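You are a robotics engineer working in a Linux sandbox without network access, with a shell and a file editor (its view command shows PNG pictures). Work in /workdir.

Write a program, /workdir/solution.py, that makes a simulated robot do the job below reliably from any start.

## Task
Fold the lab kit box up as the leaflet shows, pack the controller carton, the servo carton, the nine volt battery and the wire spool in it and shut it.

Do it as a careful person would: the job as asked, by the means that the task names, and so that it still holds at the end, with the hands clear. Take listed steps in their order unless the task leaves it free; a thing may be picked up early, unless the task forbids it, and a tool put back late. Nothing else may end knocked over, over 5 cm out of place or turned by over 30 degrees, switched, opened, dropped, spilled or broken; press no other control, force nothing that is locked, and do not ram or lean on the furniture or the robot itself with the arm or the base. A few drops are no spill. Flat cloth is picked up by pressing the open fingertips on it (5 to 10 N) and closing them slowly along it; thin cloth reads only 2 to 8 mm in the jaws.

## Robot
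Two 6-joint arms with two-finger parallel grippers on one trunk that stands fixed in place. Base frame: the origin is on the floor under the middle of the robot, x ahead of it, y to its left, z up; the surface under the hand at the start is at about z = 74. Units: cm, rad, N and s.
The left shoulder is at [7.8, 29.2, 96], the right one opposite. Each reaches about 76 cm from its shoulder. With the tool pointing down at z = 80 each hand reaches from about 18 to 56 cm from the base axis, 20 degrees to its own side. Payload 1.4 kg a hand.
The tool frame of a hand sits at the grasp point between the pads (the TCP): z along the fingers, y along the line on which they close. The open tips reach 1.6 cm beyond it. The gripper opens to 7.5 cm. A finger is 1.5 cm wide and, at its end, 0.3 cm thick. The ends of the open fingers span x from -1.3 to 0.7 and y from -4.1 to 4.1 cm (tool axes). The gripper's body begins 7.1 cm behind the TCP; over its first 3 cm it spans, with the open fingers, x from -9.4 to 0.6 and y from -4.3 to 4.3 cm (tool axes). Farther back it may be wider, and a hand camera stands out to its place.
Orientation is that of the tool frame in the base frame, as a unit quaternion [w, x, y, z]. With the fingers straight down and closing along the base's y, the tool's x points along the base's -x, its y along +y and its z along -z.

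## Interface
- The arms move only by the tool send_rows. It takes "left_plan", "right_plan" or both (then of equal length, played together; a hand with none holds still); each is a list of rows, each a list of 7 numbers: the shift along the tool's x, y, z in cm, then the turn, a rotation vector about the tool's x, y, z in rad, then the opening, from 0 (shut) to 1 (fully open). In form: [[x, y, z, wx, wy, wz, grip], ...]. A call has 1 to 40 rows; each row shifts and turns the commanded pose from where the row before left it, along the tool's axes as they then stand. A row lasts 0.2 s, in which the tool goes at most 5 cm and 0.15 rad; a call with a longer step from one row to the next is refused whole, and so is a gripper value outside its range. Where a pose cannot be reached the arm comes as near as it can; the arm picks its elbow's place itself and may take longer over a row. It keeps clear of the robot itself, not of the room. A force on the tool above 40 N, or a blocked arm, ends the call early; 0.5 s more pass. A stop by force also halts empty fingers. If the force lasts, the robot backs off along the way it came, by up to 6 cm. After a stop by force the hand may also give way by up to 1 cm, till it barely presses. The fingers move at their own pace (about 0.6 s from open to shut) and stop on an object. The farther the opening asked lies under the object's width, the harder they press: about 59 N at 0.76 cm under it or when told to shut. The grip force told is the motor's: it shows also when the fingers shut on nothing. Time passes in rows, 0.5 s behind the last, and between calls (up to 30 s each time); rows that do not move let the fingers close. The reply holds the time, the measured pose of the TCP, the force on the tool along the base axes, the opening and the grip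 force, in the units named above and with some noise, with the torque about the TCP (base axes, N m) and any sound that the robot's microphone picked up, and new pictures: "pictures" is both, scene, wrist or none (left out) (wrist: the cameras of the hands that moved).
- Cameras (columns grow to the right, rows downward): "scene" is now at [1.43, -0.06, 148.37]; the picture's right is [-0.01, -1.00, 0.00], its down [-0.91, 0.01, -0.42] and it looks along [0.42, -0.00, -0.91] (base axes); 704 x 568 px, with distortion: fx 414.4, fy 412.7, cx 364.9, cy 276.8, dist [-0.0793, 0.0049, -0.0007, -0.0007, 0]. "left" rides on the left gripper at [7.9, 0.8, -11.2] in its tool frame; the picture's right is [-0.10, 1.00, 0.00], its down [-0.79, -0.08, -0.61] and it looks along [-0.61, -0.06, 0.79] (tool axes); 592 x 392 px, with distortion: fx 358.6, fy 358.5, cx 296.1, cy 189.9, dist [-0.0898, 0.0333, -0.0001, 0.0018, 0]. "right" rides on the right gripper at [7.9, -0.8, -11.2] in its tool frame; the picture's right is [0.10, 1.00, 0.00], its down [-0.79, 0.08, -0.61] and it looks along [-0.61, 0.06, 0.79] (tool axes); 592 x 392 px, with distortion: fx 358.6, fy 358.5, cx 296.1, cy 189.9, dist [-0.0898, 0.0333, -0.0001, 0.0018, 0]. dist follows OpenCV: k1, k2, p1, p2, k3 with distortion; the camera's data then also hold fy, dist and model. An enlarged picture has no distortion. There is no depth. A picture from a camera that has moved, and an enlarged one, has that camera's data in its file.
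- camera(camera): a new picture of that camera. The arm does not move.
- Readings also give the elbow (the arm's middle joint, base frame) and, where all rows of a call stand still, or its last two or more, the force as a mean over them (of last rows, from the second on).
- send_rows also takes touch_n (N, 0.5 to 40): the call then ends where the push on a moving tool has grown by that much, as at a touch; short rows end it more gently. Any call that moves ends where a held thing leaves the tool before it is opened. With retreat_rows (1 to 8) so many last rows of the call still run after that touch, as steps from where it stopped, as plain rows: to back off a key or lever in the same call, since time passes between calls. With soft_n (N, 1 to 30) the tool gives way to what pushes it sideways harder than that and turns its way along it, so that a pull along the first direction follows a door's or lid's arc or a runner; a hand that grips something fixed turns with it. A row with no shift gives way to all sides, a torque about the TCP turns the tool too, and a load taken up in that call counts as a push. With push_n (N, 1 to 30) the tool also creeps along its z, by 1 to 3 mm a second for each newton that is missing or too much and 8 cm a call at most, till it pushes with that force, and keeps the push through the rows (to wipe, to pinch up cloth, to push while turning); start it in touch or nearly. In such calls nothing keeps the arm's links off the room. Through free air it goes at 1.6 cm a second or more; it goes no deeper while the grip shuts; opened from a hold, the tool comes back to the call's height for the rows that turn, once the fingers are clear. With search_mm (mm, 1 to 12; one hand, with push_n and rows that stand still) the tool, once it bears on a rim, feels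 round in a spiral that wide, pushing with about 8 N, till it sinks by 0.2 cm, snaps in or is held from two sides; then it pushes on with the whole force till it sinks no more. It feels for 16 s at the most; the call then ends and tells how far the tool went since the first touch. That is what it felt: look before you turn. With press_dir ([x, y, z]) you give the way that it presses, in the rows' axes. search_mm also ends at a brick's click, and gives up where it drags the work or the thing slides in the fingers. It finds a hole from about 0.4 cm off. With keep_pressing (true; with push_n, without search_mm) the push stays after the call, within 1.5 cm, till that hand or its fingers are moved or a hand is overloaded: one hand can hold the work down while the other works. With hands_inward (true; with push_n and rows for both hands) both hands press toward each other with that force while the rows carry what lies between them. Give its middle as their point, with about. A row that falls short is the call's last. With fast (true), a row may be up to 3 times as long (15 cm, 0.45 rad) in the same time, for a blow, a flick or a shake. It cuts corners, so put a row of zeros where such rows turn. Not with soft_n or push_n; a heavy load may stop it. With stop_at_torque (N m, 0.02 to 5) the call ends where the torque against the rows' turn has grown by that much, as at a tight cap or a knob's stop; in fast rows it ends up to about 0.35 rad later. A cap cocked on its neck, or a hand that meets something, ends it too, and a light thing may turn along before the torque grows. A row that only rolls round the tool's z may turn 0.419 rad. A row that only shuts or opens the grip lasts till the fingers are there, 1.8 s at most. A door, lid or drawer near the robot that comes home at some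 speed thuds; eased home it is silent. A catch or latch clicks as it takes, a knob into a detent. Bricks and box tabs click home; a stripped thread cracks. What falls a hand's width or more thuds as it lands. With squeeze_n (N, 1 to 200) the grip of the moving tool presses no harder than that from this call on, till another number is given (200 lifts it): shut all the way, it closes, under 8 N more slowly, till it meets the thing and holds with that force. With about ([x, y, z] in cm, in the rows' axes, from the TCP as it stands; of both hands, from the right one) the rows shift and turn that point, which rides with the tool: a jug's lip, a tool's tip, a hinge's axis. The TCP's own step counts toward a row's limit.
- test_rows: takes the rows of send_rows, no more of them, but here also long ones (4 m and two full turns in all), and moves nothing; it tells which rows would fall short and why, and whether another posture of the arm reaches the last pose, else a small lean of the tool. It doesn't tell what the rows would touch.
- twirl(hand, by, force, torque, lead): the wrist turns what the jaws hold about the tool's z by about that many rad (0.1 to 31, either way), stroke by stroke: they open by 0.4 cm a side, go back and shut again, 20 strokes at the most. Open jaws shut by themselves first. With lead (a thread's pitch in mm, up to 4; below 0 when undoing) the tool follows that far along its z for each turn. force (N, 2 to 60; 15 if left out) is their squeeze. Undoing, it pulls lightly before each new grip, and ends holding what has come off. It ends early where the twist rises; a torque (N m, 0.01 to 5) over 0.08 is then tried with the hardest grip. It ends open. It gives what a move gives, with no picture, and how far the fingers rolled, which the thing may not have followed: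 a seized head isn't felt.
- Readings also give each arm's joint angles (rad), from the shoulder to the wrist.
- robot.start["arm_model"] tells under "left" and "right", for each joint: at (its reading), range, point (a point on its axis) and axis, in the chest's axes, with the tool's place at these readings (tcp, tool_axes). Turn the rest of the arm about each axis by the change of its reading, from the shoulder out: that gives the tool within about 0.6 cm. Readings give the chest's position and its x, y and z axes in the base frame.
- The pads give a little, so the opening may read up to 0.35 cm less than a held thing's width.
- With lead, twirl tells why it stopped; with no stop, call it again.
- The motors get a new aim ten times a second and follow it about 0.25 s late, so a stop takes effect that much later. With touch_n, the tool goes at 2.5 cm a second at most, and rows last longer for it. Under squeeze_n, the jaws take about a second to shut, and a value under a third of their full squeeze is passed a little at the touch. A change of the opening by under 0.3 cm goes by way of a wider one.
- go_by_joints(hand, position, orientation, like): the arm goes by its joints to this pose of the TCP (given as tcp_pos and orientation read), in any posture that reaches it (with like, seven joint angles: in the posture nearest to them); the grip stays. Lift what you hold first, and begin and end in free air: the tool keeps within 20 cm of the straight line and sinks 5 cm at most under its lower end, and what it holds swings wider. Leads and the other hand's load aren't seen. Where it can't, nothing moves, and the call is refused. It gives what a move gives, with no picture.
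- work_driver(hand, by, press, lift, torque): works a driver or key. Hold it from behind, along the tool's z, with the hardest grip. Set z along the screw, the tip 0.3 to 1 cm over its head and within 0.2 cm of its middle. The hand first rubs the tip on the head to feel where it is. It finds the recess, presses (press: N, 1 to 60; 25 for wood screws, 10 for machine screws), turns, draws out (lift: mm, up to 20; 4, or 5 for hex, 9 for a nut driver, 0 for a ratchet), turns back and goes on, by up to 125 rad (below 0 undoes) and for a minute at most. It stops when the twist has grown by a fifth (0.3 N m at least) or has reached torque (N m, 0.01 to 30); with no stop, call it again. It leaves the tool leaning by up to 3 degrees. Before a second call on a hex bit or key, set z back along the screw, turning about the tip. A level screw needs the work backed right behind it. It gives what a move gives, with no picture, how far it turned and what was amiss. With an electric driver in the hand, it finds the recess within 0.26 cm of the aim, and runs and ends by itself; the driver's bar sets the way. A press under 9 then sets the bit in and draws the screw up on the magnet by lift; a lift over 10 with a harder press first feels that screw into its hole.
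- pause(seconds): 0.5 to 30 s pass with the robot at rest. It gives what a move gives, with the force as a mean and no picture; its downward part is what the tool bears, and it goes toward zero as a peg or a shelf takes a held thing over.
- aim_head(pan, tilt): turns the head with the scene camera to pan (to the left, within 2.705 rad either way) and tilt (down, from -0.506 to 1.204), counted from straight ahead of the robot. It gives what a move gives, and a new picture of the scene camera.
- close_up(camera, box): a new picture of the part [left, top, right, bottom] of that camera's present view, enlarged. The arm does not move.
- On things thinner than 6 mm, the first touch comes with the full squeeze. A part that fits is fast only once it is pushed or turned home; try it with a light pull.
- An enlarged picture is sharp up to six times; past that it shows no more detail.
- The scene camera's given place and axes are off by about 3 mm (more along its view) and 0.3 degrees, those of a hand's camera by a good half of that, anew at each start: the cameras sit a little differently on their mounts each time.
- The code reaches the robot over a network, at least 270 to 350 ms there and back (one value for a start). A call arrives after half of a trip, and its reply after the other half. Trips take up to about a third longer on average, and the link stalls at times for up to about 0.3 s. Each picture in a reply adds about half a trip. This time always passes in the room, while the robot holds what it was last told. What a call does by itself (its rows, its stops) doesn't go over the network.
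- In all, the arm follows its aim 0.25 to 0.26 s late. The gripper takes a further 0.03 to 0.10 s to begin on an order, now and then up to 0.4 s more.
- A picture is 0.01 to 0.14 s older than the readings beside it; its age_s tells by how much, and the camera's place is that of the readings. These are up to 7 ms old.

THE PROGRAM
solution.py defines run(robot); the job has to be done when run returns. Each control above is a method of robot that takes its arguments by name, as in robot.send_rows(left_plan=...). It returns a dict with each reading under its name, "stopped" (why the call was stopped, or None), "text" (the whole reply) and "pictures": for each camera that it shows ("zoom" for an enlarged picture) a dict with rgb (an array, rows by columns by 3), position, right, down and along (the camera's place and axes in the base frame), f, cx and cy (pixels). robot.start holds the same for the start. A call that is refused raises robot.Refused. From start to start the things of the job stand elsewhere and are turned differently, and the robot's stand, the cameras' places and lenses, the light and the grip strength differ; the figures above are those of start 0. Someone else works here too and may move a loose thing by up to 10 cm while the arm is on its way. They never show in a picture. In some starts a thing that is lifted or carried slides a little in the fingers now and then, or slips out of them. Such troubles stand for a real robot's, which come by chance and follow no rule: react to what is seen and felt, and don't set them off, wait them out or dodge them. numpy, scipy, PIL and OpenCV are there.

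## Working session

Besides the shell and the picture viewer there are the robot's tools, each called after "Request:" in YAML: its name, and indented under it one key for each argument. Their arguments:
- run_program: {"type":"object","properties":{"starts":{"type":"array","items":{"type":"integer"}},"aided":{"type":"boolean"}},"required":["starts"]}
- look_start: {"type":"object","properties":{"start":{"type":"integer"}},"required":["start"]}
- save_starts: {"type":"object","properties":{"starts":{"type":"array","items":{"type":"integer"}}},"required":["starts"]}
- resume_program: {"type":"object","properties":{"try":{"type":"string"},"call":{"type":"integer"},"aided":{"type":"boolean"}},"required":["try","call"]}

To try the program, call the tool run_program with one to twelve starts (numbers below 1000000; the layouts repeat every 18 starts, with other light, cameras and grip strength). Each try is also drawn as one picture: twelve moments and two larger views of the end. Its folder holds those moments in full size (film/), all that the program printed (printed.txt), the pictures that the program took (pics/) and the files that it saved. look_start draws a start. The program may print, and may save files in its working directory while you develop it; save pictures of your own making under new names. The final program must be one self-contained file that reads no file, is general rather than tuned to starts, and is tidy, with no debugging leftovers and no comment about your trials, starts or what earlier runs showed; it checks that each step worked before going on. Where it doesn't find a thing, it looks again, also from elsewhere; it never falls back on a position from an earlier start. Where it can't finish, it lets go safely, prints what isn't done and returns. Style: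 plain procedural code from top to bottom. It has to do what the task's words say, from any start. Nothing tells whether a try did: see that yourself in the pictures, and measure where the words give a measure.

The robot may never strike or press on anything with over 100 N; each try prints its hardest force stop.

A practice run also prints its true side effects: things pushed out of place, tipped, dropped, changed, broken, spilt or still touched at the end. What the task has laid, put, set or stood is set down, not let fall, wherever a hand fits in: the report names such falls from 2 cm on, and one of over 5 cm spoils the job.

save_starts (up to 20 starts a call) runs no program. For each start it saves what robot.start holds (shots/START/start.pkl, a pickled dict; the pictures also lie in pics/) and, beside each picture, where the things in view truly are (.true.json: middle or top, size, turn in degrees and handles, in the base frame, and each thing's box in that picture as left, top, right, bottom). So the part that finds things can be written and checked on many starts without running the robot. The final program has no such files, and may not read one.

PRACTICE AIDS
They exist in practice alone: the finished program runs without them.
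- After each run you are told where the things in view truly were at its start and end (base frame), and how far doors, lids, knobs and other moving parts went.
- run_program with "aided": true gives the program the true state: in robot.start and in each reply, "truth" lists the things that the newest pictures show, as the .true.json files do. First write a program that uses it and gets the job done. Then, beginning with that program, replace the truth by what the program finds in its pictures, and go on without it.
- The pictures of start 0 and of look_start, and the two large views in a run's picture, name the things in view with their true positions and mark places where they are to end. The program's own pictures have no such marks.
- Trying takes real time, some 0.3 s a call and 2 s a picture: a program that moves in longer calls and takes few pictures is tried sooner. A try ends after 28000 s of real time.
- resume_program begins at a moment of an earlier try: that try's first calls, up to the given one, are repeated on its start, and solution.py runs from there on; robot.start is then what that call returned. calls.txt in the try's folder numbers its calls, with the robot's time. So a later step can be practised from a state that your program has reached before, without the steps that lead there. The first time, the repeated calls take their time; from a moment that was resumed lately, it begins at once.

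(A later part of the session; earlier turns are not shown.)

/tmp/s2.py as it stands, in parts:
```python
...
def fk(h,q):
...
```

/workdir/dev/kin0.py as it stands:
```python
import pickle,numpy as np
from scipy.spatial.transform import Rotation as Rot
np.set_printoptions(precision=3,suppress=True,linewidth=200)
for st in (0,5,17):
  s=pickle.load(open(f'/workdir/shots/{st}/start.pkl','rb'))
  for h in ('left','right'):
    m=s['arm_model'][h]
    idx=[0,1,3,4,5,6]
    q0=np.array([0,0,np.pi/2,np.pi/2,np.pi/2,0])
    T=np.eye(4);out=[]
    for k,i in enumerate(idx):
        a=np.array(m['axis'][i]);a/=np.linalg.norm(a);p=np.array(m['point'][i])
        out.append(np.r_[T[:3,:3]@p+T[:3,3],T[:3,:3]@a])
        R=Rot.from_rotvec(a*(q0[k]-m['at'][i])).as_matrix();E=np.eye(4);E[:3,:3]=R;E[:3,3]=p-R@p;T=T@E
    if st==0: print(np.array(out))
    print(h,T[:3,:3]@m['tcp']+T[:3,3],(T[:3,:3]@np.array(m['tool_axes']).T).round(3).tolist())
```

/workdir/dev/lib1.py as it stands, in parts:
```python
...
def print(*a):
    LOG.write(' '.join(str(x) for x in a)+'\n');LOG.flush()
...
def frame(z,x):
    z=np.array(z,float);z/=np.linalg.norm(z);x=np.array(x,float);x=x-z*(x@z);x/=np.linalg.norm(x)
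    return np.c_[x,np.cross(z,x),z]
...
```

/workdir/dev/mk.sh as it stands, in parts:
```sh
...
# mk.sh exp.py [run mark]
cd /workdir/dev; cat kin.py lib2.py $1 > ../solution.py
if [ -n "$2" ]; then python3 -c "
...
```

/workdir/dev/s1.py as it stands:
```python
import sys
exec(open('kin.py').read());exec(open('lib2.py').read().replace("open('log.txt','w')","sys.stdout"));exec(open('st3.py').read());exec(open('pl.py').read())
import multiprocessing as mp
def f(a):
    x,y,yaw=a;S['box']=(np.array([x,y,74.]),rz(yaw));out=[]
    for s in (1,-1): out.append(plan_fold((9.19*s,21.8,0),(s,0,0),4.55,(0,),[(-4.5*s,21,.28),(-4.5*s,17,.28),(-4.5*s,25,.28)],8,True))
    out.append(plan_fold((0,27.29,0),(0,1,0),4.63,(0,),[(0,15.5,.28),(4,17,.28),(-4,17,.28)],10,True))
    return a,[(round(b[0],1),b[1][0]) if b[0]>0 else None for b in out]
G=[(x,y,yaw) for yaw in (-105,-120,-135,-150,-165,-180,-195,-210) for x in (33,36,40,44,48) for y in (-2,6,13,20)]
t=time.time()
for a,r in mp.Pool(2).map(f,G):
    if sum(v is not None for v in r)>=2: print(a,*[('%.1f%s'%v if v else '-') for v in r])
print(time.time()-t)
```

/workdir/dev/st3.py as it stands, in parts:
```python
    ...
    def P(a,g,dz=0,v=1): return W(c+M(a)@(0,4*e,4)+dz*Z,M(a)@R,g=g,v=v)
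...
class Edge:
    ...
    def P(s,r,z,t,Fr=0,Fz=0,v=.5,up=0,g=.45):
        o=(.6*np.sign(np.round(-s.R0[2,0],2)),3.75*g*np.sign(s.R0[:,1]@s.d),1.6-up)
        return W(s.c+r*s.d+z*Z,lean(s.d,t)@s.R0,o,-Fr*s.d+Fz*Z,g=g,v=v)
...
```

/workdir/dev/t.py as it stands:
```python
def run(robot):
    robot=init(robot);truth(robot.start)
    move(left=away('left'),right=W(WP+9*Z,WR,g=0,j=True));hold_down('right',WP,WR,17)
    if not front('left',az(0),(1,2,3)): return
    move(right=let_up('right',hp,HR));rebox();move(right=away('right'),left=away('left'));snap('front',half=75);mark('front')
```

```bash
mkdir -p /workdir/dev/old && cd /workdir/dev && mv e[0-9]*.py lib0.py lib1.py kin0.py st1.py st3.py t.py s1.py old/ 2>/dev/null; cat > p1.py <<'E'
"""Fold the lab kit box as its leaflet shows, pack the four things in it and shut it.

Units are cm, N and degrees; joint angles are in rad. The box's own frame has its origin under
the middle of the floor, u toward the right side wall, v toward the lid and z up.
"""
import re
from itertools import product
from types import SimpleNamespace

import cv2
import numpy as np
from scipy.optimize import least_squares
from scipy.spatial.transform import Rotation

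TABLE = 74.0
CARD = 0.28
U, V, UP = np.eye(3)
SIDE = {"left": 1, "right": -1}
OTHER = {"left": "right", "right": "left"}

link = SimpleNamespace(robot=None, reply=None, clicks=0)
arms = {}       # for each hand: its command, its last waypoint, its grip and its calibration
box = {}        # the box's pose and the angle of each of its folds, as last seen
things = {}     # for each thing to pack: x, y and yaw, as last seen
mounts = {}     # for each camera: how it sits off its given place


class Setback(Exception):
    """A step went amiss; the hands are to be cleared and the box looked at anew."""


# ---------------------------------------------------------------- geometry

def spin(axis, rad):
    x, y, z = axis
    c, s = np.cos(rad), np.sin(rad)
    k = 1 - c
    return np.array([[c + x * x * k, x * y * k - z * s, x * z * k + y * s],
                     [x * y * k + z * s, c + y * y * k, y * z * k - x * s],
                     [x * z * k - y * s, y * z * k + x * s, c + z * z * k]])


def turn(axis, degrees):
    return spin(axis, np.radians(degrees))


def heading(degrees):
    return np.array([np.cos(np.radians(degrees)), np.sin(np.radians(degrees)), 0])


def lean(toward, degrees):
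    """The turn that leans a hand's body toward a level direction."""
    return turn(np.cross(UP, toward) / np.linalg.norm(toward), degrees)


def tool_axes(fingers, camera):
    """Tool axes with the fingers along one direction and the camera toward the other."""
    return np.c_[camera, np.cross(fingers, camera), fingers]


def upright(azimuth):
    return tool_axes(-UP, heading(azimuth))


def rigid(R, p):
    return np.r_[np.c_[R, p], [[0, 0, 0, 1]]]


def moved(T, points):
    return np.asarray(points) @ T[:3, :3].T + T[:3, 3]


def wrap(degrees):
    return (degrees + 180) % 360 - 180


def box_frame(model):
    R = Rotation.from_euler("ZYX", [model["yaw"], model["pitch"], model["roll"]], degrees=True)
    return rigid(R.as_matrix(), [model["x"], model["y"], model["z"]])


# ---------------------------------------------------------------- the arms

LIMITS = np.array([[-2.58, 3.02], [-1.536, 2.06], [0.035, 3.054],
                   [-1.536, 1.536], [0.035, 3.107], [-2.06, 2.06]])
WRIST_TO_TCP = np.array([4.4, 0, 16.63])
FLIP = np.diag([-1.0, 1, -1])
TIP = (0, 0, 1.6)
TCP = (0, 0, 0)

# The joints are soft: to press with a force, the command has to lie beyond the place wanted.
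STIFFNESS = np.array([80, 80, 80, 10, 10, 10])            # N m / rad
FLEX = np.array([1, 0.6, 0.6, 9, 9, 9]) * 1e-3            # rad / N m, unseen by the motors
FRICTION = np.array([5, 12, 8.5, 9, 7, 6]) * 1e-3         # rad by which a joint trails
SAG = np.array([0, 0, 3.5, 0, 0, 0]) * 1e-3

# Balls that cover a hand (tool axes, radius), and the room the robot keeps round each ball.
HAND_BALLS = np.array([[0, 0, 1, 0.7], [-1, 0, -1.5, 1.4], [-2.5, 0, -4.5, 2.6],
                       [-1, 2.7, -8.6, 1.6], [-1, -2.7, -8.6, 1.6], [-7.8, 2.7, -8.6, 1.6],
                       [-7.8, -2.7, -8.6, 1.6], [-4.4, 0, -10, 4.2], [-4.4, 0, -16.6, 4.2],
                       [3, 0, -11, 2.5], [8.5, 0, -12, 3]])
BALL_ROOM = np.array([2.8, 4.3, 4.5, 3.4, 3.4, 4, 4, 2.4, 0, 0, 0, 1.6, 2.6, 0.6, 2.5, 2.5])


def forward(hand, q):
    """The arm's points from its foot to the TCP, the tool's axes and the joints' axes."""
    s = SIDE[hand]
    foot = np.array([6, 30.0 * s, 96])
    R = spin(-s * UP, q[0])
    across = R[:, 1]
    shoulder = foot + 2 * R[:, 0]
    R = R @ spin(V, q[1])
    elbow = shoulder + 26.4 * R[:, 2]
    R = R @ spin(V, q[2] - np.pi / 2)
    forearm = elbow + R @ [24.5, 0, 6]
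    R = R @ spin(V, q[3] - np.pi / 2)
    wrist = forearm - 7.4 * R[:, 2]
    swivel = s * R[:, 0]
    R = R @ spin(s * U, q[4] - np.pi / 2)
    roll = s * R[:, 2]
    R = R @ spin(s * UP, q[5]) @ FLIP
    points = np.array([foot, shoulder, elbow, forearm, wrist, wrist + R @ WRIST_TO_TCP])
    return points, R, np.array([-s * UP, across, across, across, swivel, roll])


def inverse(hand, p, R):
    """Joint angles for a pose of the TCP, and how far they stay inside the arm's limits."""
    s = SIDE[hand]
    w = p - R @ WRIST_TO_TCP - [6, 30 * s, 96]
    yaw = np.arctan2(w[1], w[0])
    M = spin(UP, -yaw) @ R @ FLIP
    pitch = np.arctan2(M[0, 2], M[2, 2])
    out = np.hypot(w[0], w[1]) - 2 + 7.4 * np.sin(pitch)
    high = w[2] + 7.4 * np.cos(pitch)
    upper, lower = 26.4, np.hypot(24.5, 6)
    stretch = (out ** 2 + high ** 2 - upper ** 2 - lower ** 2) / (2 * upper * lower)
    bend = np.arccos(np.clip(stretch, -1, 1))
    shoulder = np.arctan2(out, high) - np.arctan2(lower * np.sin(bend), upper + lower * np.cos(bend))
    elbow = bend - np.arctan2(24.5, 6) + np.pi / 2
    q = np.array([-s * yaw, shoulder, elbow, pitch - shoulder - elbow + np.pi,
                  np.pi / 2 - s * np.arcsin(np.clip(M[1, 2], -1, 1)), s * np.arctan2(M[1, 0], M[1, 1])])
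    return q, min((q - LIMITS[:, 0]).min(), (LIMITS[:, 1] - q).min(), bend - 0.25)


def torques(hand, q, p, force):
    points, _, axes = forward(hand, q)
    return np.cross(p - points[[0, 1, 2, 3, 4, 4]], force) @ axes.T @ np.eye(6) * np.eye(6) @ np.ones(6) / 100


def balls(hand, q):
    points, R, _ = forward(hand, q)
    forearm = np.linspace(points[3], points[2], 5)
    return np.r_[np.c_[points[-1] + HAND_BALLS[:, :3] @ R.T, HAND_BALLS[:, 3]], np.c_[forearm, [4.2] * 5]]


def body_gap(b):
    """Clearance of an arm's balls from the robot's base plate and shoulders."""
    x, y, z, r = b.T
    plate = np.hypot(np.maximum(x - 15.1, 0), np.maximum(z - 85.2, 0))
    shoulder = np.hypot(np.hypot(x - 7, abs(y) - 30), np.maximum(z - 98, 0)) - 3.9
    return min((plate - r - BALL_ROOM).min(), (shoulder - r - BALL_ROOM)[:len(HAND_BALLS)].min())


def arm_gap(a, b):
    return (np.linalg.norm(a[:, None, :3] - b[:, :3], axis=2) - a[:, None, 3] - b[:, 3]).min()


def waypoint(p, R, at=TIP, force=(0, 0, 0), grip=None, step=2.5, swing=False):
    """The tool's point `at` is to be at p and to press with `force`.

    It goes there by `step` cm a row, in a straight line or, with `swing`, joint by joint.
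    """
    return SimpleNamespace(p=np.array(p, float), R=R, at=np.array(at, float),
                           force=np.array(force, float), grip=grip, step=step, swing=swing)


def on_box(p, R, at=TIP, force=(0, 0, 0), **how):
    """A waypoint given in the box's frame."""
    T = box_frame(box)
    return waypoint(moved(T, p), T[:3, :3] @ R, at, T[:3, :3] @ force, **how)


def varied(w, **changes):
    return SimpleNamespace(**{**vars(w), **changes})


def raised(w, height, **changes):
    return varied(w, p=w.p + height * UP, force=np.zeros(3), **changes)


def joints_at(hand, w):
    return inverse(hand, w.p - w.R @ w.at, w.R)


def ease(hand, w):
    """How well the arm can take a waypoint (0: barely, 1: well), and its true and commanded balls."""
    q, margin = joints_at(hand, w)
    if margin < 0:
        return margin - 1, None
    command = q + torques(hand, q, w.p, w.force) * (1 / STIFFNESS + FLEX)
    points, R, _ = forward(hand, command)
    margin = min(margin, inverse(hand, points[-1], R)[1])
    strain = np.linalg.norm(points[-1] + R @ w.at - w.p)
    b = balls(hand, q)
    over_table = (b[2:, 2] - b[2:, 3]).min() - TABLE
    score = min(margin / 0.15, body_gap(b) / 1.5, (15 - strain) / 2, over_table - 1.5)
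    return score, np.stack([b, balls(hand, command)])


# ---------------------------------------------------------------- moving

def read_pose(hand):
    R = Rotation.from_quat(link.reply[hand + "_orientation"], scalar_first=True)
    return np.array(link.reply[hand + "_tcp_pos"], float), R.as_matrix()


def read_joints(hand):
    return inverse(hand, *read_pose(hand))[0]


def true_joints(hand):
    return read_joints(hand) + arms[hand].offset


def finger_gap(hand):
    return link.reply[hand + "_finger_gap"]


def take_stock(hand):
    """Go on from where the arm is read to be."""
    arm = arms[hand]
    points, R, _ = forward(hand, true_joints(hand))
    arm.command = read_pose(hand)
    arm.last = waypoint(points[-1], R, TCP)
    arm.drift = np.zeros(6)


def pose_between(hand, a, b, f):
    """The place of b's tool point and the tool's axes, a fraction f of the way from a to b."""
    start = a.p + a.R @ (b.at - a.at)
    straight = start + f * (b.p - start)
    if not b.swing:
        return straight, a.R @ Rotation.from_rotvec(f * Rotation.from_matrix(a.R.T @ b.R).as_rotvec()).as_matrix()
    points, R, _ = forward(hand, (1 - f) * joints_at(hand, a)[0] + f * joints_at(hand, b)[0])
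    p = points[-1] + R @ b.at
    return np.r_[p[:2], max(p[2], straight[2])], R


def rows_needed(hand, a, b):
    parts = 8 if b.swing else 1
    poses = [pose_between(hand, a, b, f) for f in np.linspace(0, 1, parts + 1)]
    pace = max(max(np.linalg.norm(q - p) / b.step, Rotation.from_matrix(R.T @ S).magnitude() / 0.13)
               for (p, R), (q, S) in zip(poses, poses[1:]))
    return int(max(1, np.ceil(max(parts * pace, np.linalg.norm(b.force - a.force) / 4) - 1e-6)))


def loaded_joints(hand, p, R, at, force):
    """Where the motors stand when the tool truly has this pose and force, and their torques."""
    q = inverse(hand, p - R @ at, R)[0]
    load = torques(hand, q, p, force)
    return q + FLEX * load, load


def rows_to(hand, b, count):
    """Rows from the hand's last waypoint to b, with allowance for load, friction and offsets."""
    arm = arms[hand]
    a = arm.last
    arm.grip = arm.grip if b.grip is None else b.grip
    before = loaded_joints(hand, a.p, a.R, a.at, a.force)[0]
    rows = []
    for f in np.arange(1, count + 1) / count:
        q, load = loaded_joints(hand, *pose_between(hand, a, b, f), b.at, a.force + f * (b.force - a.force))
        arm.drift = np.clip(arm.drift + (q - before) / 0.002, -1, 1)
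        before = q
        q = q - arm.offset + FRICTION * arm.drift - SAG + load / STIFFNESS
        points, goal, _ = forward(hand, np.clip(q, LIMITS[:, 0] + 0.01, LIMITS[:, 1] - 0.01))
        p, R = arm.command
        shift = R.T @ (points[-1] - p)
        twist = Rotation.from_matrix(R.T @ goal).as_rotvec()
        scale = 1 / max(1, np.linalg.norm(twist) / 0.149, np.linalg.norm(shift) / 4.95)
        arm.command = p + R @ shift * scale, R @ Rotation.from_rotvec(twist * scale).as_matrix()
        rows.append([*(shift * scale).tolist(), *(twist * scale).tolist(), float(arm.grip)])
    arm.last = b
    return rows


def move(paths, hold=0, tries=5, **options):
    """Take the hands in step through their lists of waypoints, then stand for `hold` rows."""
    kept = {hand: [varied(arms[hand].last, step=1, swing=False)] for hand in SIDE}
    legs = max(len(path) for path in paths.values())
    paths = {hand: path + path[-1:] * (legs - len(path)) for hand, path in paths.items()}
    rows = {hand: [] for hand in paths}
    leg_of_row = []
    for leg in range(legs):
        count = max(rows_needed(hand, arms[hand].last, path[leg]) for hand, path in paths.items())
        leg_of_row += [leg] * count
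        for hand, path in paths.items():
            rows[hand] += rows_to(hand, path[leg], count)
    leg_of_row += [legs - 1] * hold
    for hand in paths:
        rows[hand] += [[0, 0, 0, 0, 0, 0, float(arms[hand].grip)]] * hold

    for first in range(0, len(leg_of_row), 40):
        plans = {hand + "_plan": rows[hand][first:first + 40] for hand in paths}
        link.reply = link.robot.send_rows(**plans, **options)
        text = link.reply["text"]
        link.clicks += text.count("click")
        if "out of reach" in text:
            raise Setback("an arm could not reach its place")
        if "now the measured one" in text:
            if tries == 0:
                raise Setback("an arm was stopped again and again")
            for hand in SIDE:
                take_stock(hand)
            row = re.search(r"in row (\d+)", text)
            leg = leg_of_row[min(first + (int(row.group(1)) - 1 if row else 0), len(leg_of_row) - 1)]
            rest = {hand: [varied(w, step=0.8 * w.step) for w in path[leg:]] for hand, path in paths.items()}
            return move({**kept, **rest}, hold, tries - 1, **options)


def resting(hand):
    """Beside the work and out of the scene camera's view of it."""
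    return waypoint((26, 44 * SIDE[hand], 96), upright(180), step=4.5, swing=True)


def rest(*hands):
    hands = [hand for hand in hands or SIDE if np.linalg.norm(arms[hand].last.p - resting(hand).p) > 0.1]
    if hands:
        move({hand: [resting(hand)] for hand in hands})


def anchor(hand):
    """Go to rest by an absolute command, so that the commanded pose is known exactly."""
    w = resting(hand)
    p = w.p - w.R @ w.at
    try:
        link.reply = link.robot.go_by_joints(
            hand=hand, position=p.tolist(),
            orientation=Rotation.from_matrix(w.R).as_quat(scalar_first=True).tolist(),
            like=np.insert(joints_at(hand, w)[0], 2, 0).tolist())
    except link.robot.Refused:
        take_stock(hand)
        rest(hand)
        return
    take_stock(hand)
    arms[hand].command = p, w.R
E
python3 - <<'E'
s=open('/workdir/dev/p1.py').read()
s=s.replace("    return np.cross(p - points[[0, 1, 2, 3, 4, 4]], force) @ axes.T @ np.eye(6) * np.eye(6) @ np.ones(6) / 100","    return (np.cross(p - points[[0, 1, 2, 3, 4, 4]], force) * axes).sum(axis=1) / 100")
open('/workdir/dev/p1.py','w').write(s)
import sys;sys.path.insert(0,'/workdir/dev')
import p1,kin,numpy as np
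rng=np.random.default_rng(0)
for h in p1.SIDE:
    q=np.array([.4,.5,1.5,1.2,1.4,.5])+rng.normal(0,.2,6)
    a,b=p1.forward(h,q),kin.fk(h,q);print([abs(x-y).max() for x,y in zip(a,b)],p1.inverse(h,a[0][-1],a[1])[0]-q)
    F=np.array([1,2,3.]);P,R,Ax=b;print(p1.torques(h,q,P[-1],F)-(np.cross(Ax,P[-1]-P[[0,1,2,3,4,4]]).T/100).T@F)
    print(p1.joints_at(h,p1.resting(h)))
E
grep -h '>>' /workdir/runs/0[3-6]*/log.txt | sed 's/^ *>> [^ ]* *//' | sed 's/[0-9.]\+/N/g' | sort | uniq -c | sort -rn | head -20; python3 -c "
import pickle;s=pickle.load(open('/workdir/runs/061_start17/p05_packed.pkl','rb'));print({k:v for k,v in s.items() if k not in('rgb','reply','last')},s['rgb'].shape);print(s['last']['text']);print(s['reply'].keys())"
```

```text
[np.float64(0.0), np.float64(0.0), np.float64(0.0)] [0. 0. 0. 0. 0. 0.]
[ 0.00000000e+00  0.00000000e+00  1.11022302e-16  0.00000000e+00
 -2.77555756e-17  0.00000000e+00]
(array([-0.52090978,  0.03479481,  1.80606997,  1.30072788,  1.57079633,
       -0.52090978]), np.float64(0.23527212410276976))
[np.float64(0.0), np.float64(0.0), np.float64(0.0)] [ 1.11022302e-16  0.00000000e+00  4.44089210e-16 -3.33066907e-16
  0.00000000e+00  1.11022302e-16]
[-5.55111512e-17  4.44089210e-16 -2.22044605e-16  5.55111512e-17
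  5.55111512e-17  0.00000000e+00]
(array([-0.52090978,  0.03479481,  1.80606997,  1.30072788,  1.57079633,
       -0.52090978]), np.float64(0.23527212410276976))
     16 heard: click, click
      7 stopped in row N (right hand): the arm was blocked (hand on something outside); the commanded pose is now the measured one
      5 stopped in row N (left hand): the held thing left the tool; the commanded pose is now the measured one
      2 in right hand out of reach, approached as far as the arm can: row N (row N: the arm would meet the robot's body; short by N cm and N rad)
      1 stopped in row N (right hand): the force on the tool passed its limit at N N (the readings are from after the stop); the commanded pose is now the measured one
      1 lift right hand out of reach, approached as far as the arm can: row N (row N: the arm would meet the other arm; short by N cm and N rad)
      1 lift left hand out of reach, approached as far as the arm can: row N (row N: the arm would meet the other arm; short by N cm and N rad)
      1 left hand out of reach, approached as far as the arm can: row N (row N: joint N at its end (N is at the shoulder); short by N cm and N rad)
      1 in stopped in row N (right hand): the arm was blocked (arm near the robot's body); the commanded pose is now the measured one
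      1 in right hand out of reach, approached as far as the arm can: row N (row N: joint N at its end (N is at the shoulder); short by N cm and N rad)
{'position': array([  1.45,   0.47, 148.39]), 'right': array([ 0.0766, -0.9971,  0.    ]), 'down': array([-0.9041, -0.0694, -0.4217]), 'along': array([ 0.4205,  0.0323, -0.9067]), 'f': 1792.0, 'cx': 258.2, 'cy': 363.6, 'age_s': 0.031} (570, 704, 3)
time_s: 734.5
left_tcp_pos: [29.87, 35.98, 91.63]
left_orientation: [0.003, -0.031, 0.996, -0.082]
left_wrist_force: [2.2, 0.4, -0.3]
left_ft_torque: [0.01, 0.05, 0.01]
left_finger_gap: 0.0
left_grip_force: 42.2
left_joint angles: [-0.309, 0.131, 0.0, 1.95, 1.1, 1.412, -0.25]
left_elbow: [11.07, 31.85, 122.04]
right_tcp_pos: [36.47, -19.98, 97.64]
right_orientation: [-0.003, 0.046, 0.989, 0.138]
right_wrist_force: [-5.2, 0.2, -1.9]
right_ft_torque: [-0.06, -0.07, -0.03]
right_finger_gap: 5.73
right_grip_force: 0.0
right_joint angles: [0.145, 0.29, 0.0, 1.536, 1.269, 1.299, 0.244]
right_elbow: [15.47, -28.97, 121.27]
right joints allow a turn about the tool's z of: [1.745, -2.443]
chest position: [0.01, -0.01, 96.01]
chest axes: [[1.0, 0.0, 0.0], [0.0, 1.0, 0.0], [0.0, 0.0, 1.0]]
head pan, tilt: [0.077, 1.136]
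stops so far: 1, the hardest at 45 N
dict_keys(['stopped', 'text', '4.37 times; it has an f, cx and cy of its own', 'truth'])
```

```bash
cd /workdir/dev; cat > pc.py <<'E'
THINGS = {
    "controller carton": SimpleNamespace(size=(7.5, 5.2, 2.0), berth=(4.2, -2.4)),
    "servo carton": SimpleNamespace(size=(5.6, 3.8, 2.0), berth=(-3.6, -3.1)),
    "nine volt battery": SimpleNamespace(size=(4.8, 2.6, 1.7), berth=(3.9, 3.8)),
    "wire spool": SimpleNamespace(size=(4.8, 4.8, 2.0), berth=(-3.4, 2.6)),
}
def viewpoints(hand, count=7):
    """Poses from which the hand's camera sees the blank, as unlike each other as may be."""
    middle = moved(box_frame(box), (0, 4, 0))
    found = []
    for azimuth, toward, tilt in product(range(0, 360, 20), range(0, 360, 45), (15, 35)):
        R = lean(heading(toward), tilt) @ upright(azimuth)
        sight = R @ (-0.53, 0, 0.85)
        w = waypoint(middle - 33 * sight - R @ (7.9, 0, -11.2), R, TCP, grip=1, step=4.5, swing=True)
        score, b = ease(hand, w)
        if score > 0.8 and sight[2] < -0.7 and w.p[2] > TABLE + 10 and w.p[1] * SIDE[hand] > -12:
            x, y, _, r = b[0].T
            if np.all((x + r < 50) | (y < 12)):
                found.append((joints_at(hand, w)[0], w))
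    chosen = [min(found, key=lambda view: view[0][5])]
    while len(chosen) < count:
        chosen.append(max(found, key=lambda view: min(
            np.linalg.norm((view[0] - q) * (2, 2, 2, 2, 2, 1)) for q, _ in chosen)))
    return [w for _, w in sorted(chosen, key=lambda view: view[0][5])]

def backed(w, by, aside=0, **changes):
    return varied(w, p=w.p + w.R @ (aside, 0, -by), force=np.zeros(3), **changes)

def grips(name, plain=False):
    """Ways to grip a thing, best first: (merit, hand, waypoint)."""
    x, y, yaw = things[name]
    length, width, _ = THINGS[name].size
    turns = range(0, 360, 30) if length == width else (0, 180) if plain or length > 6 else (0, 90, 180, 270)
    slants = [(0, 0)] if plain else product((0, 12, -12, 24, -24, 36, -36), (0, 10, -10, 20, -20))
    found = []
    for hand, by, (pitch, roll) in product(SIDE, turns, slants):
        R = upright(yaw + by) @ turn(V, pitch) @ turn(U, roll)
        w = waypoint((x, y, TABLE + 0.3 + 3.9 * abs(R[2, 1]) + 0.6 * abs(R[2, 0])), R, grip=1, step=1.5)
        score = min(ease(hand, w)[0], ease(hand, backed(w, 9, 4))[0], 1)
        if score > 0.1:
            found.append((score - abs(pitch) / 60 - abs(roll) / 20 + SIDE[hand] * y / 200, hand, w,(by,pitch,roll,round(score,2))))
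    return sorted(found, key=lambda grip: -grip[0])
E
cat > t1.py <<'E'
import json
exec(open('p1.py').read());exec(open('pc.py').read())
for n in range(18):
    T={t['name']:t for t in json.load(open('../shots/%d/pics/000_scene.true.json'%n))['things']}
    b=T['lab kit box'];box.update(x=b['centre'][0],y=b['centre'][1],z=74,yaw=b['yaw'],pitch=0,roll=0)
    s=''
    for k in THINGS:
        things[k]=(*T[k]['centre'][:2],T[k]['yaw']);g=grips(k);s+=' %s(%d,%d) %s'%(k[:3],*things[k][:2],g[0][1][0]+str(g[0][3]).replace('np.float64','') if g else 'NONE')
    print(n,s)
    if n in (3,9,17):
        for h in SIDE: print(np.round([joints_at(h,w)[0] for w in viewpoints(h)],1).tolist())
E
python3 t1.py
```

```text
0  con(47,33) l(180, 0, 0, 1) ser(26,33) l(0, 0, 0, 1) nin(23,-18) r(180, 12, 0, 1) wir(42,-32) r(0, 0, 0, 1)
1  con(46,19) l(0, 0, 0, 1) ser(28,23) l(0, 0, 0, 1) nin(36,-27) r(0, 0, 0, 1) wir(53,-24) r(60, 0, 0, 1)
2  con(33,36) l(0, 0, 0, 1) ser(30,27) l(90, 0, 0, 1) nin(24,-34) r(90, 0, 0, 1) wir(33,-26) r(0, 0, 0, 1)
3  con(38,34) l(180, 0, 0, 1) ser(24,7) l(90, 0, 0, 1) nin(32,-20) r(180, 0, 0, 1) wir(29,-37) r(120, 0, 0, 1)
[[0.6, 1.0, 0.7, 1.2, 1.5, -1.9], [0.9, 0.5, 1.7, 0.5, 2.0, -1.0], [0.8, 0.8, 1.1, 1.1, 1.8, -0.3], [0.5, 0.6, 1.5, 0.7, 1.0, 0.9], [0.6, 1.0, 0.7, 1.3, 1.4, 1.0], [0.8, 0.7, 1.2, 1.0, 1.6, 1.1], [0.8, 0.4, 1.9, 0.2, 1.6, 1.8]]
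[[0.6, 0.3, 2.0, 0.3, 1.9, -1.9], [0.2, 0.9, 0.9, 1.3, 1.3, -1.9], [0.8, 0.7, 1.4, 1.1, 2.2, -0.2], [0.1, 0.5, 1.6, 0.9, 1.0, 0.5], [0.7, 0.5, 1.5, 0.9, 1.7, 1.4], [0.4, 0.2, 2.2, 0.2, 1.4, 1.6], [0.4, 0.8, 0.9, 1.3, 1.3, 1.8]]
4  con(28,24) l(180, 0, 0, 1) ser(37,29) l(0, 0, 0, 1) nin(32,-24) r(0, 0, 0, 1) wir(24,-21) r(30, 0, 0, 1)
5  con(52,16) l(0, 0, 0, 1) ser(33,12) l(90, 0, 0, 1) nin(30,-33) r(180, 0, 0, 1) wir(38,-36) r(0, 0, 0, 1)
6  con(56,15) l(0, 0, -10, 1) ser(38,20) l(0, 0, 0, 1) nin(35,-30) r(0, 0, 0, 1) wir(44,-29) r(0, 0, 0, 1)
7  con(33,39) l(180, 0, 0, 1) ser(46,22) l(90, 0, 0, 1) nin(39,-20) r(0, 0, 0, 1) wir(24,-18) r(30, 0, 0, 1)
8  con(43,29) l(180, 0, 0, 1) ser(20,25) l(270, 24, 0, (1.0)) nin(45,-23) r(90, 0, 0, 1) wir(28,-30) r(0, 0, 0, 1)
9  con(43,23) l(0, 0, 0, 1) ser(27,22) l(90, 0, 0, 1) nin(40,-40) r(90, 0, 0, 1) wir(43,-27) r(0, 0, 0, 1)
[[0.9, 0.8, 1.0, 1.4, 1.8, -1.9], [0.6, -0.1, 2.5, 0.1, 1.5, -1.8], [0.5, 0.6, 1.3, 1.2, 1.3, -1.3], [0.9, 0.3, 1.8, 0.9, 1.8, -0.9], [0.4, 0.7, 1.3, 1.4, 1.0, 0.3], [1.1, 0.6, 1.3, 1.2, 1.8, 1.1], [0.5, 0.2, 2.1, 0.5, 1.1, 1.7]]
[[0.9, 0.7, 1.2, 1.3, 1.8, -1.9], [0.5, -0.1, 2.5, 0.1, 1.4, -1.9], [0.9, 0.1, 2.0, 0.8, 1.8, -0.2], [1.2, 0.7, 1.5, 1.3, 2.1, 0.3], [0.4, 0.7, 1.3, 1.4, 1.0, 0.3], [1.1, 0.4, 1.8, 0.9, 1.8, 1.7], [0.4, 0.2, 2.0, 0.6, 1.0, 1.9]]
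10  con(48,35) l(0, 0, 0, 1) ser(52,19) l(90, 0, 0, 1) nin(33,-25) r(180, 0, 0, 1) wir(50,-26) r(0, 0, 0, 1)
11  con(29,33) l(180, 0, 0, 1) ser(39,46) l(0, 0, 0, 1) nin(54,-23) r(270, 0, 0, 1) wir(50,-11) r(30, 0, 0, 1)
12  con(26,29) l(180, 0, 0, 1) ser(18,19) l(0, 24, 0, (0.15)) nin(28,-22) r(0, 0, 0, 1) wir(18,-21) r(90, 36, 10, (0.18))
13  con(45,30) l(0, 0, 0, 1) ser(36,33) l(0, 0, 0, 1) nin(41,-24) r(0, 0, 0, 1) wir(30,-20) r(0, 0, 0, 1)
14  con(31,35) l(0, 0, 0, 1) ser(42,19) l(0, 0, 0, 1) nin(29,-27) r(0, 0, 0, 1) wir(21,-22) r(0, 24, 0, (1.0))
15  con(37,43) l(0, 0, 0, 1) ser(32,29) l(0, 0, 0, 1) nin(21,-7) r(0, 24, 0, (1.0)) wir(25,-23) r(60, 0, 0, 1)
16  con(34,14) l(0, 0, 0, 1) ser(27,23) l(0, 0, 0, 1) nin(41,-41) r(0, 0, 0, 1) wir(26,-29) r(0, 0, 0, 1)
17  con(34,37) l(0, 0, 0, 1) ser(45,29) l(0, 0, 0, 1) nin(34,-15) r(90, 0, 0, 1) wir(43,-24) r(0, 0, 0, 1)
[[0.9, 0.9, 0.9, 1.4, 2.2, -1.9], [0.7, 0.2, 2.1, 0.4, 2.0, -1.8], [0.3, 0.5, 1.6, 1.0, 1.3, -0.7], [1.0, 0.7, 1.5, 1.1, 2.2, -0.1], [0.2, 0.4, 1.8, 0.8, 1.0, 1.0], [0.6, 0.0, 2.4, 0.1, 1.4, 1.7], [0.5, 0.7, 1.2, 1.1, 1.3, 1.9]]
[[0.5, 1.0, 0.7, 1.3, 1.3, -1.9], [0.5, 0.3, 2.0, 0.2, 1.4, -1.9], [0.9, 0.5, 1.7, 0.6, 2.0, -1.6], [0.8, 0.6, 1.4, 0.9, 1.8, -0.2], [0.5, 0.6, 1.5, 0.7, 1.0, 1.6], [0.7, 0.9, 0.8, 1.3, 1.4, 1.8], [0.8, 0.3, 2.1, 0.2, 1.6, 1.9]]
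```

```bash
cd /workdir/dev; cat > coll.py <<'E'
import pickle
def keep(tag,r,cam):
    link.n+=1;pic=dict(r['pictures'][cam]);pic['truth']=r.get('truth');pic['last']={k:v for k,v in link.reply.items() if k not in('pictures','truth')}
    pickle.dump(pic,open('c%02d_%s.pkl'%(link.n,tag),'wb'));return pic
def run(robot):
    link.robot=robot;link.reply=robot.start;link.n=0
    for h in SIDE:
        arms[h]=SimpleNamespace(offset=np.zeros(6),grip=1);take_stock(h)
    for h in SIDE: anchor(h)
    r=robot.aim_head(pan=0,tilt=1.1);link.reply=r;sc=keep('scene',r,'scene')
    T={t['name']:t for t in robot.start['truth']+r['truth']};b=T['lab kit box'];box.update(x=b['centre'][0],y=b['centre'][1],z=74,yaw=b['yaw'],pitch=0,roll=0)
    def px(P):
        d=np.array(P)-sc['position'];return np.array([d@sc['right'],d@sc['down']])/(d@sc['along'])*sc['f']+(sc['cx'],sc['cy'])
    def zoom(tag,P,half):
        c=px(P);keep(tag,robot.close_up(camera='scene',box=[int(max(0,c[0]-half)),int(max(0,c[1]-half*.8)),int(min(704,c[0]+half)),int(min(568,c[1]+half*.8))]),'zoom')
    zoom('blank',moved(box_frame(box),(0,5,0)),175)
    for k in THINGS: things[k]=(*T[k]['centre'][:2],T[k]['yaw']);zoom('z'+k[:3],(*things[k][:2],75),58)
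    try:
        for h in SIDE:
            for w in viewpoints(h):
                move({h:[w]},hold=1);keep(h,robot.camera(camera=h),h)
            rest(h)
        for k in THINGS:
            _,h,w,_=grips(k)[0];move({h:[backed(w,9,4,swing=True,step=4.5)]},hold=1);keep('h'+k[:3]+'_'+h,robot.camera(camera=h),h);rest(h)
    except Setback as e: print(e,link.reply['text'][:300])
E
cat p1.py pc.py coll.py > ../solution.py
```

```text
(no output)
```

Request:
run_program:
  starts: [0,2,3,4,5,8,9,10,11,12,15,16]
  aided: true

```text
start 0: the program ran to its end; ended at 92 s after 50 calls; force stops 0; side effects: none; picture: runs/062_start0/film.png
truly, at the start (base frame, cm): lab kit box middle [34.6, 5.3, 74.1], turned -63.0 degrees; controller carton middle [47.5, 33.2, 75.0], turned 7.0 degrees; lab kit box inside top [34.8, 5.4, 74.3], turned -63.0 degrees; servo carton middle [26.7, 33.4, 75.0], turned 98.0 degrees; nine volt battery middle [23.8, -18.6, 74.8], turned 8.0 degrees; wire spool middle [42.8, -32.7, 75.0], turned 70.0 degrees; lab kit box left side middle [29.0, 16.2, 74.1], turned to 0.0 degrees (shut 90.0, open 0.0); lab kit box wall top middle [22.8, -0.8, 74.1], turned to -0.0 degrees (shut 90.0, open 0.0); lab kit box right front ear middle [31.2, -10.4, 74.1], turned to -0.0 degrees (shut 90.0, open 0.0); lab kit box front wall middle [25.5, 0.5, 74.1], turned to -0.0 degrees (shut 90.0, open 0.0); lab kit box inner wall middle [20.2, -2.2, 74.1], turned to -0.0 degrees (shut 90.0, open 0.0); lab kit box left back ear middle [38.1, 20.9, 74.1], turned to 0.0 degrees (shut 90.0, open 0.0); lab kit box left front ear middle [19.9, 11.5, 74.1], turned to -0.0 degrees (shut 90.0, open 0.0); lab kit box right side middle [40.3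, -5.7, 74.1], turned to 0.0 degrees (shut 90.0, open 0.0); lab kit box back wall middle [43.8, 10.0, 74.1], turned to -0.0 degrees (shut 90.0, open 0.0); lab kit box left lid wing middle [47.7, 24.6, 74.1], turned to 0.0 degrees (shut 90.0, open 0.0)
truly, at the end (base frame, cm): lab kit box middle [34.6, 5.3, 74.1], turned -63.0 degrees; controller carton middle [47.5, 33.2, 75.0], turned 7.0 degrees; lab kit box inside top [34.8, 5.4, 74.3], turned -63.0 degrees; servo carton middle [26.7, 33.4, 75.0], turned 98.0 degrees; nine volt battery middle [23.8, -18.6, 74.8], turned 8.0 degrees; wire spool middle [42.8, -32.7, 75.0], turned 70.0 degrees; lab kit box left back ear middle [38.1, 20.9, 74.1], turned to 0.0 degrees (shut 90.0, open 0.0); lab kit box left side middle [29.0, 16.2, 74.1], turned to 0.0 degrees (shut 90.0, open 0.0); lab kit box left lid wing middle [47.7, 24.6, 74.1], turned to 0.0 degrees (shut 90.0, open 0.0); lab kit box left front ear middle [19.9, 11.5, 74.1], turned to -0.0 degrees (shut 90.0, open 0.0); lab kit box right front ear middle [31.2, -10.4, 74.1], turned to -0.0 degrees (shut 90.0, open 0.0); lab kit box back wall middle [43.8, 10.0, 74.1], turned to -0.0 degrees (shut 90.0, open 0.0)
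truly, parts that move: lab kit box left side turns from 90 (shut) to 0 (open) degrees: 0 at the start, 0 to 0 on the way, 0 at the end; lab kit box wall top turns from 90 (shut) to 0 (open) degrees: -0 at the start, -0 to -0 on the way, -0 at the end; lab kit box right front ear turns from 90 (shut) to 0 (open) degrees: -0 at the start, -0 to -0 on the way, -0 at the end; lab kit box front wall turns from 90 (shut) to 0 (open) degrees: -0 at the start, -0 to -0 on the way, -0 at the end; lab kit box inner wall turns from 90 (shut) to 0 (open) degrees: -0 at the start, -0 to -0 on the way, -0 at the end; lab kit box left back ear turns from 90 (shut) to 0 (open) degrees: 0 at the start, 0 to 0 on the way, 0 at the end; lab kit box left front ear turns from 90 (shut) to 0 (open) degrees: -0 at the start, -0 to -0 on the way, -0 at the end; lab kit box right side turns from 90 (shut) to 0 (open) degrees: 0 at the start, 0 to 0 on the way, 0 at the end

start 2: the program ran to its end; ended at 86 s after 50 calls; force stops 0; side effects: none; picture: runs/062_start2/film.png
truly, at the start (base frame, cm): lab kit box middle [40.1, 1.2, 74.1], turned -56.0 degrees; controller carton middle [33.7, 36.7, 75.0], turned 170.0 degrees; lab kit box inside top [40.3, 1.3, 74.3], turned -56.0 degrees; servo carton middle [30.4, 27.1, 75.0], turned 51.0 degrees; nine volt battery middle [24.7, -34.5, 74.8], turned 154.0 degrees; wire spool middle [33.4, -26.3, 75.0], turned -180.0 degrees; lab kit box inner wall middle [26.7, -8.0, 74.1], turned to -0.0 degrees (shut 90.0, open 0.0); lab kit box wall top middle [29.2, -6.3, 74.1], turned to -0.0 degrees (shut 90.0, open 0.0); lab kit box front wall middle [31.6, -4.6, 74.1], turned to -0.0 degrees (shut 90.0, open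 0.0); lab kit box left side middle [33.2, 11.4, 74.1], turned to 0.0 degrees (shut 90.0, open 0.0); lab kit box left front ear middle [24.7, 5.5, 74.1], turned to -0.0 degrees (shut 90.0, open 0.0); lab kit box right front ear middle [38.6, -14.8, 74.1], turned to -0.0 degrees (shut 90.0, open 0.0); lab kit box left back ear middle [41.6, 17.1, 74.1], turned to 0.0 degrees (shut 90.0, open 0.0); lab kit box right side middle [47.1, -9.0, 74.1], turned to 0.0 degrees (shut 90.0, open 0.0); lab kit box back wall middle [48.7, 7.0, 74.1], turned to -0.0 degrees (shut 90.0, open 0.0); lab kit box left lid wing middle [50.7, 22.0, 74.1], turned to 0.0 degrees (shut 90.0, open 0.0)
truly, at the end (base frame, cm): lab kit box middle [40.1, 1.2, 74.1], turned -56.0 degrees; controller carton middle [33.7, 36.7, 75.0], turned 170.0 degrees; lab kit box inside top [40.3, 1.3, 74.3], turned -56.0 degrees; servo carton middle [30.4, 27.1, 75.0], turned 51.0 degrees; nine volt battery middle [24.7, -34.5, 74.8], turned 154.0 degrees; wire spool middle [33.4, -26.3, 75.0], turned -180.0 degrees; lab kit box right front ear middle [38.6, -14.8, 74.1], turned to -0.0 degrees (shut 90.0, open 0.0); lab kit box left back ear middle [41.6, 17.1, 74.1], turned to 0.0 degrees (shut 90.0, open 0.0); lab kit box left lid wing middle [50.7, 22.0, 74.1], turned to 0.0 degrees (shut 90.0, open 0.0); lab kit box left side middle [33.2, 11.4, 74.1], turned to 0.0 degrees (shut 90.0, open 0.0); lab kit box inner wall middle [26.7, -8.0, 74.1], turned to -0.0 degrees (shut 90.0, open 0.0); box leaflet middle [66.6, 47.8, 87.3], turned -69.0 degrees; lab kit box wall top middle [29.2, -6.3, 74.1], turned to -0.0 degrees (shut 90.0, open 0.0)
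truly, parts that move: lab kit box inner wall turns from 90 (shut) to 0 (open) degrees: -0 at the start, -0 to -0 on the way, -0 at the end; lab kit box wall top turns from 90 (shut) to 0 (open) degrees: -0 at the start, -0 to -0 on the way, -0 at the end; lab kit box front wall turns from 90 (shut) to 0 (open) degrees: -0 at the start, -0 to -0 on the way, -0 at the end; lab kit box left side turns from 90 (shut) to 0 (open) degrees: 0 at the start, 0 to 0 on the way, 0 at the end; lab kit box left front ear turns from 90 (shut) to 0 (open) degrees: -0 at the start, -0 to -0 on the way, -0 at the end; lab kit box right front ear turns from 90 (shut) to 0 (open) degrees: -0 at the start, -0 to -0 on the way, -0 at the end; lab kit box left back ear turns from 90 (shut) to 0 (open) degrees: 0 at the start, 0 to 0 on the way, 0 at the end; lab kit box right side turns from 90 (shut) to 0 (open) degrees: 0 at the start, 0 to 0 on the way, 0 at the end

start 3: the program ran to its end; ended at 95 s after 50 calls; force stops 0; side effects: none; picture: runs/062_start3/film.png
truly, at the start (base frame, cm): lab kit box middle [48.7, -3.6, 74.1], turned -151.0 degrees; controller carton middle [38.0, 34.3, 75.0], turned 49.0 degrees; lab kit box inside top [48.8, -3.8, 74.3], turned -151.0 degrees; servo carton middle [24.7, 7.1, 75.0], turned 138.0 degrees; nine volt battery middle [32.0, -20.6, 74.8], turned -46.0 degrees; wire spool middle [29.2, -37.0, 75.0], turned -41.0 degrees; lab kit box right side middle [38.0, -9.7, 74.1], turned to 0.0 degrees (shut 90.0, open 0.0); lab kit box right front ear middle [33.0, -0.7, 74.1], turned to -0.0 degrees (shut 90.0, open 0.0); lab kit box right back ear middle [43.0, -18.6, 74.1], turned to 0.0 degrees (shut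 90.0, open 0.0); lab kit box inner wall middle [40.8, 10.5, 74.1], turned to -0.0 degrees (shut 90.0, open 0.0); lab kit box wall top middle [42.2, 8.0, 74.1], turned to -0.0 degrees (shut 90.0, open 0.0); lab kit box front wall middle [43.7, 5.4, 74.1], turned to -0.0 degrees (shut 90.0, open 0.0); lab kit box right lid wing middle [49.0, -27.0, 74.1], turned to 0.0 degrees (shut 90.0, open 0.0); lab kit box back wall middle [53.8, -12.6, 74.1], turned to -0.0 degrees (shut 90.0, open 0.0); lab kit box left front ear middle [54.4, 11.3, 74.1], turned to -0.0 degrees (shut 90.0, open 0.0); lab kit box lid middle [58.6, -21.2, 74.1], turned to 0.0 degrees (shut 90.0, open 0.0)
truly, at the end (base frame, cm): lab kit box middle [48.7, -3.6, 74.1], turned -151.0 degrees; controller carton middle [38.0, 34.3, 75.0], turned 49.0 degrees; lab kit box inside top [48.8, -3.8, 74.3], turned -151.0 degrees; servo carton middle [24.7, 7.1, 75.0], turned 138.0 degrees; nine volt battery middle [32.0, -20.6, 74.8], turned -46.0 degrees; wire spool middle [29.2, -37.0, 75.0], turned -41.0 degrees; lab kit box right lid wing middle [49.0, -27.0, 74.1], turned to 0.0 degrees (shut 90.0, open 0.0); lab kit box right back ear middle [43.0, -18.6, 74.1], turned to 0.0 degrees (shut 90.0, open 0.0); box leaflet middle [66.0, 38.3, 87.3], turned -91.0 degrees; lab kit box right side middle [38.0, -9.7, 74.1], turned to 0.0 degrees (shut 90.0, open 0.0); lab kit box inner wall middle [40.8, 10.5, 74.1], turned to -0.0 degrees (shut 90.0, open 0.0)
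truly, parts that move: lab kit box right side turns from 90 (shut) to 0 (open) degrees: 0 at the start, 0 to 0 on the way, 0 at the end; lab kit box right front ear turns from 90 (shut) to 0 (open) degrees: -0 at the start, -0 to -0 on the way, -0 at the end; lab kit box right back ear turns from 90 (shut) to 0 (open) degrees: 0 at the start, 0 to 0 on the way, 0 at the end; lab kit box inner wall turns from 90 (shut) to 0 (open) degrees: -0 at the start, -0 to -0 on the way, -0 at the end; lab kit box wall top turns from 90 (shut) to 0 (open) degrees: -0 at the start, -0 to -0 on the way, -0 at the end; lab kit box front wall turns from 90 (shut) to 0 (open) degrees: -0 at the start, -0 to -0 on the way, -0 at the end; lab kit box right lid wing turns from 90 (shut) to 0 (open) degrees: 0 at the start, 0 to 0 on the way, 0 at the end; lab kit box back wall turns from 90 (shut) to 0 (open) degrees: -0 at the start, -0 to -0 on the way, -0 at the end

start 4: the program ran to its end; ended at 91 s after 50 calls; force stops 0; side effects: none; picture: runs/062_start4/film.png
truly, at the start (base frame, cm): lab kit box middle [47.2, 4.6, 74.1], turned -172.0 degrees; controller carton middle [28.7, 24.0, 75.0], turned -66.0 degrees; lab kit box inside top [47.2, 4.4, 74.3], turned -172.0 degrees; servo carton middle [37.2, 29.2, 75.0], turned 87.0 degrees; nine volt battery middle [32.7, -24.4, 74.8], turned -99.0 degrees; wire spool middle [24.1, -21.4, 75.0], turned -148.0 degrees; lab kit box right lid wing middle [39.1, -17.3, 74.1], turned to 0.0 degrees (shut 90.0, open 0.0); lab kit box right back ear middle [36.5, -7.4, 74.1], turned to 0.0 degrees (shut 90.0, open 0.0); lab kit box lid middle [50.2, -15.3, 74.1], turned to 0.0 degrees (shut 90.0,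 open 0.0); lab kit box back wall middle [48.7, -5.7, 74.1], turned to -0.0 degrees (shut 90.0, open 0.0); lab kit box right front ear middle [33.5, 12.9, 74.1], turned to -0.0 degrees (shut 90.0, open 0.0); lab kit box lid flap middle [51.6, -24.6, 74.1], turned to 0.0 degrees (shut 90.0, open 0.0); lab kit box right side middle [35.0, 2.7, 74.1], turned to 0.0 degrees (shut 90.0, open 0.0); lab kit box wall top middle [45.2, 17.7, 74.1], turned to -0.0 degrees (shut 90.0, open 0.0); lab kit box inner wall middle [44.8, 20.6, 74.1], turned to -0.0 degrees (shut 90.0, open 0.0); lab kit box front wall middle [45.7, 14.8, 74.1], turned to -0.0 degrees (shut 90.0, open 0.0)
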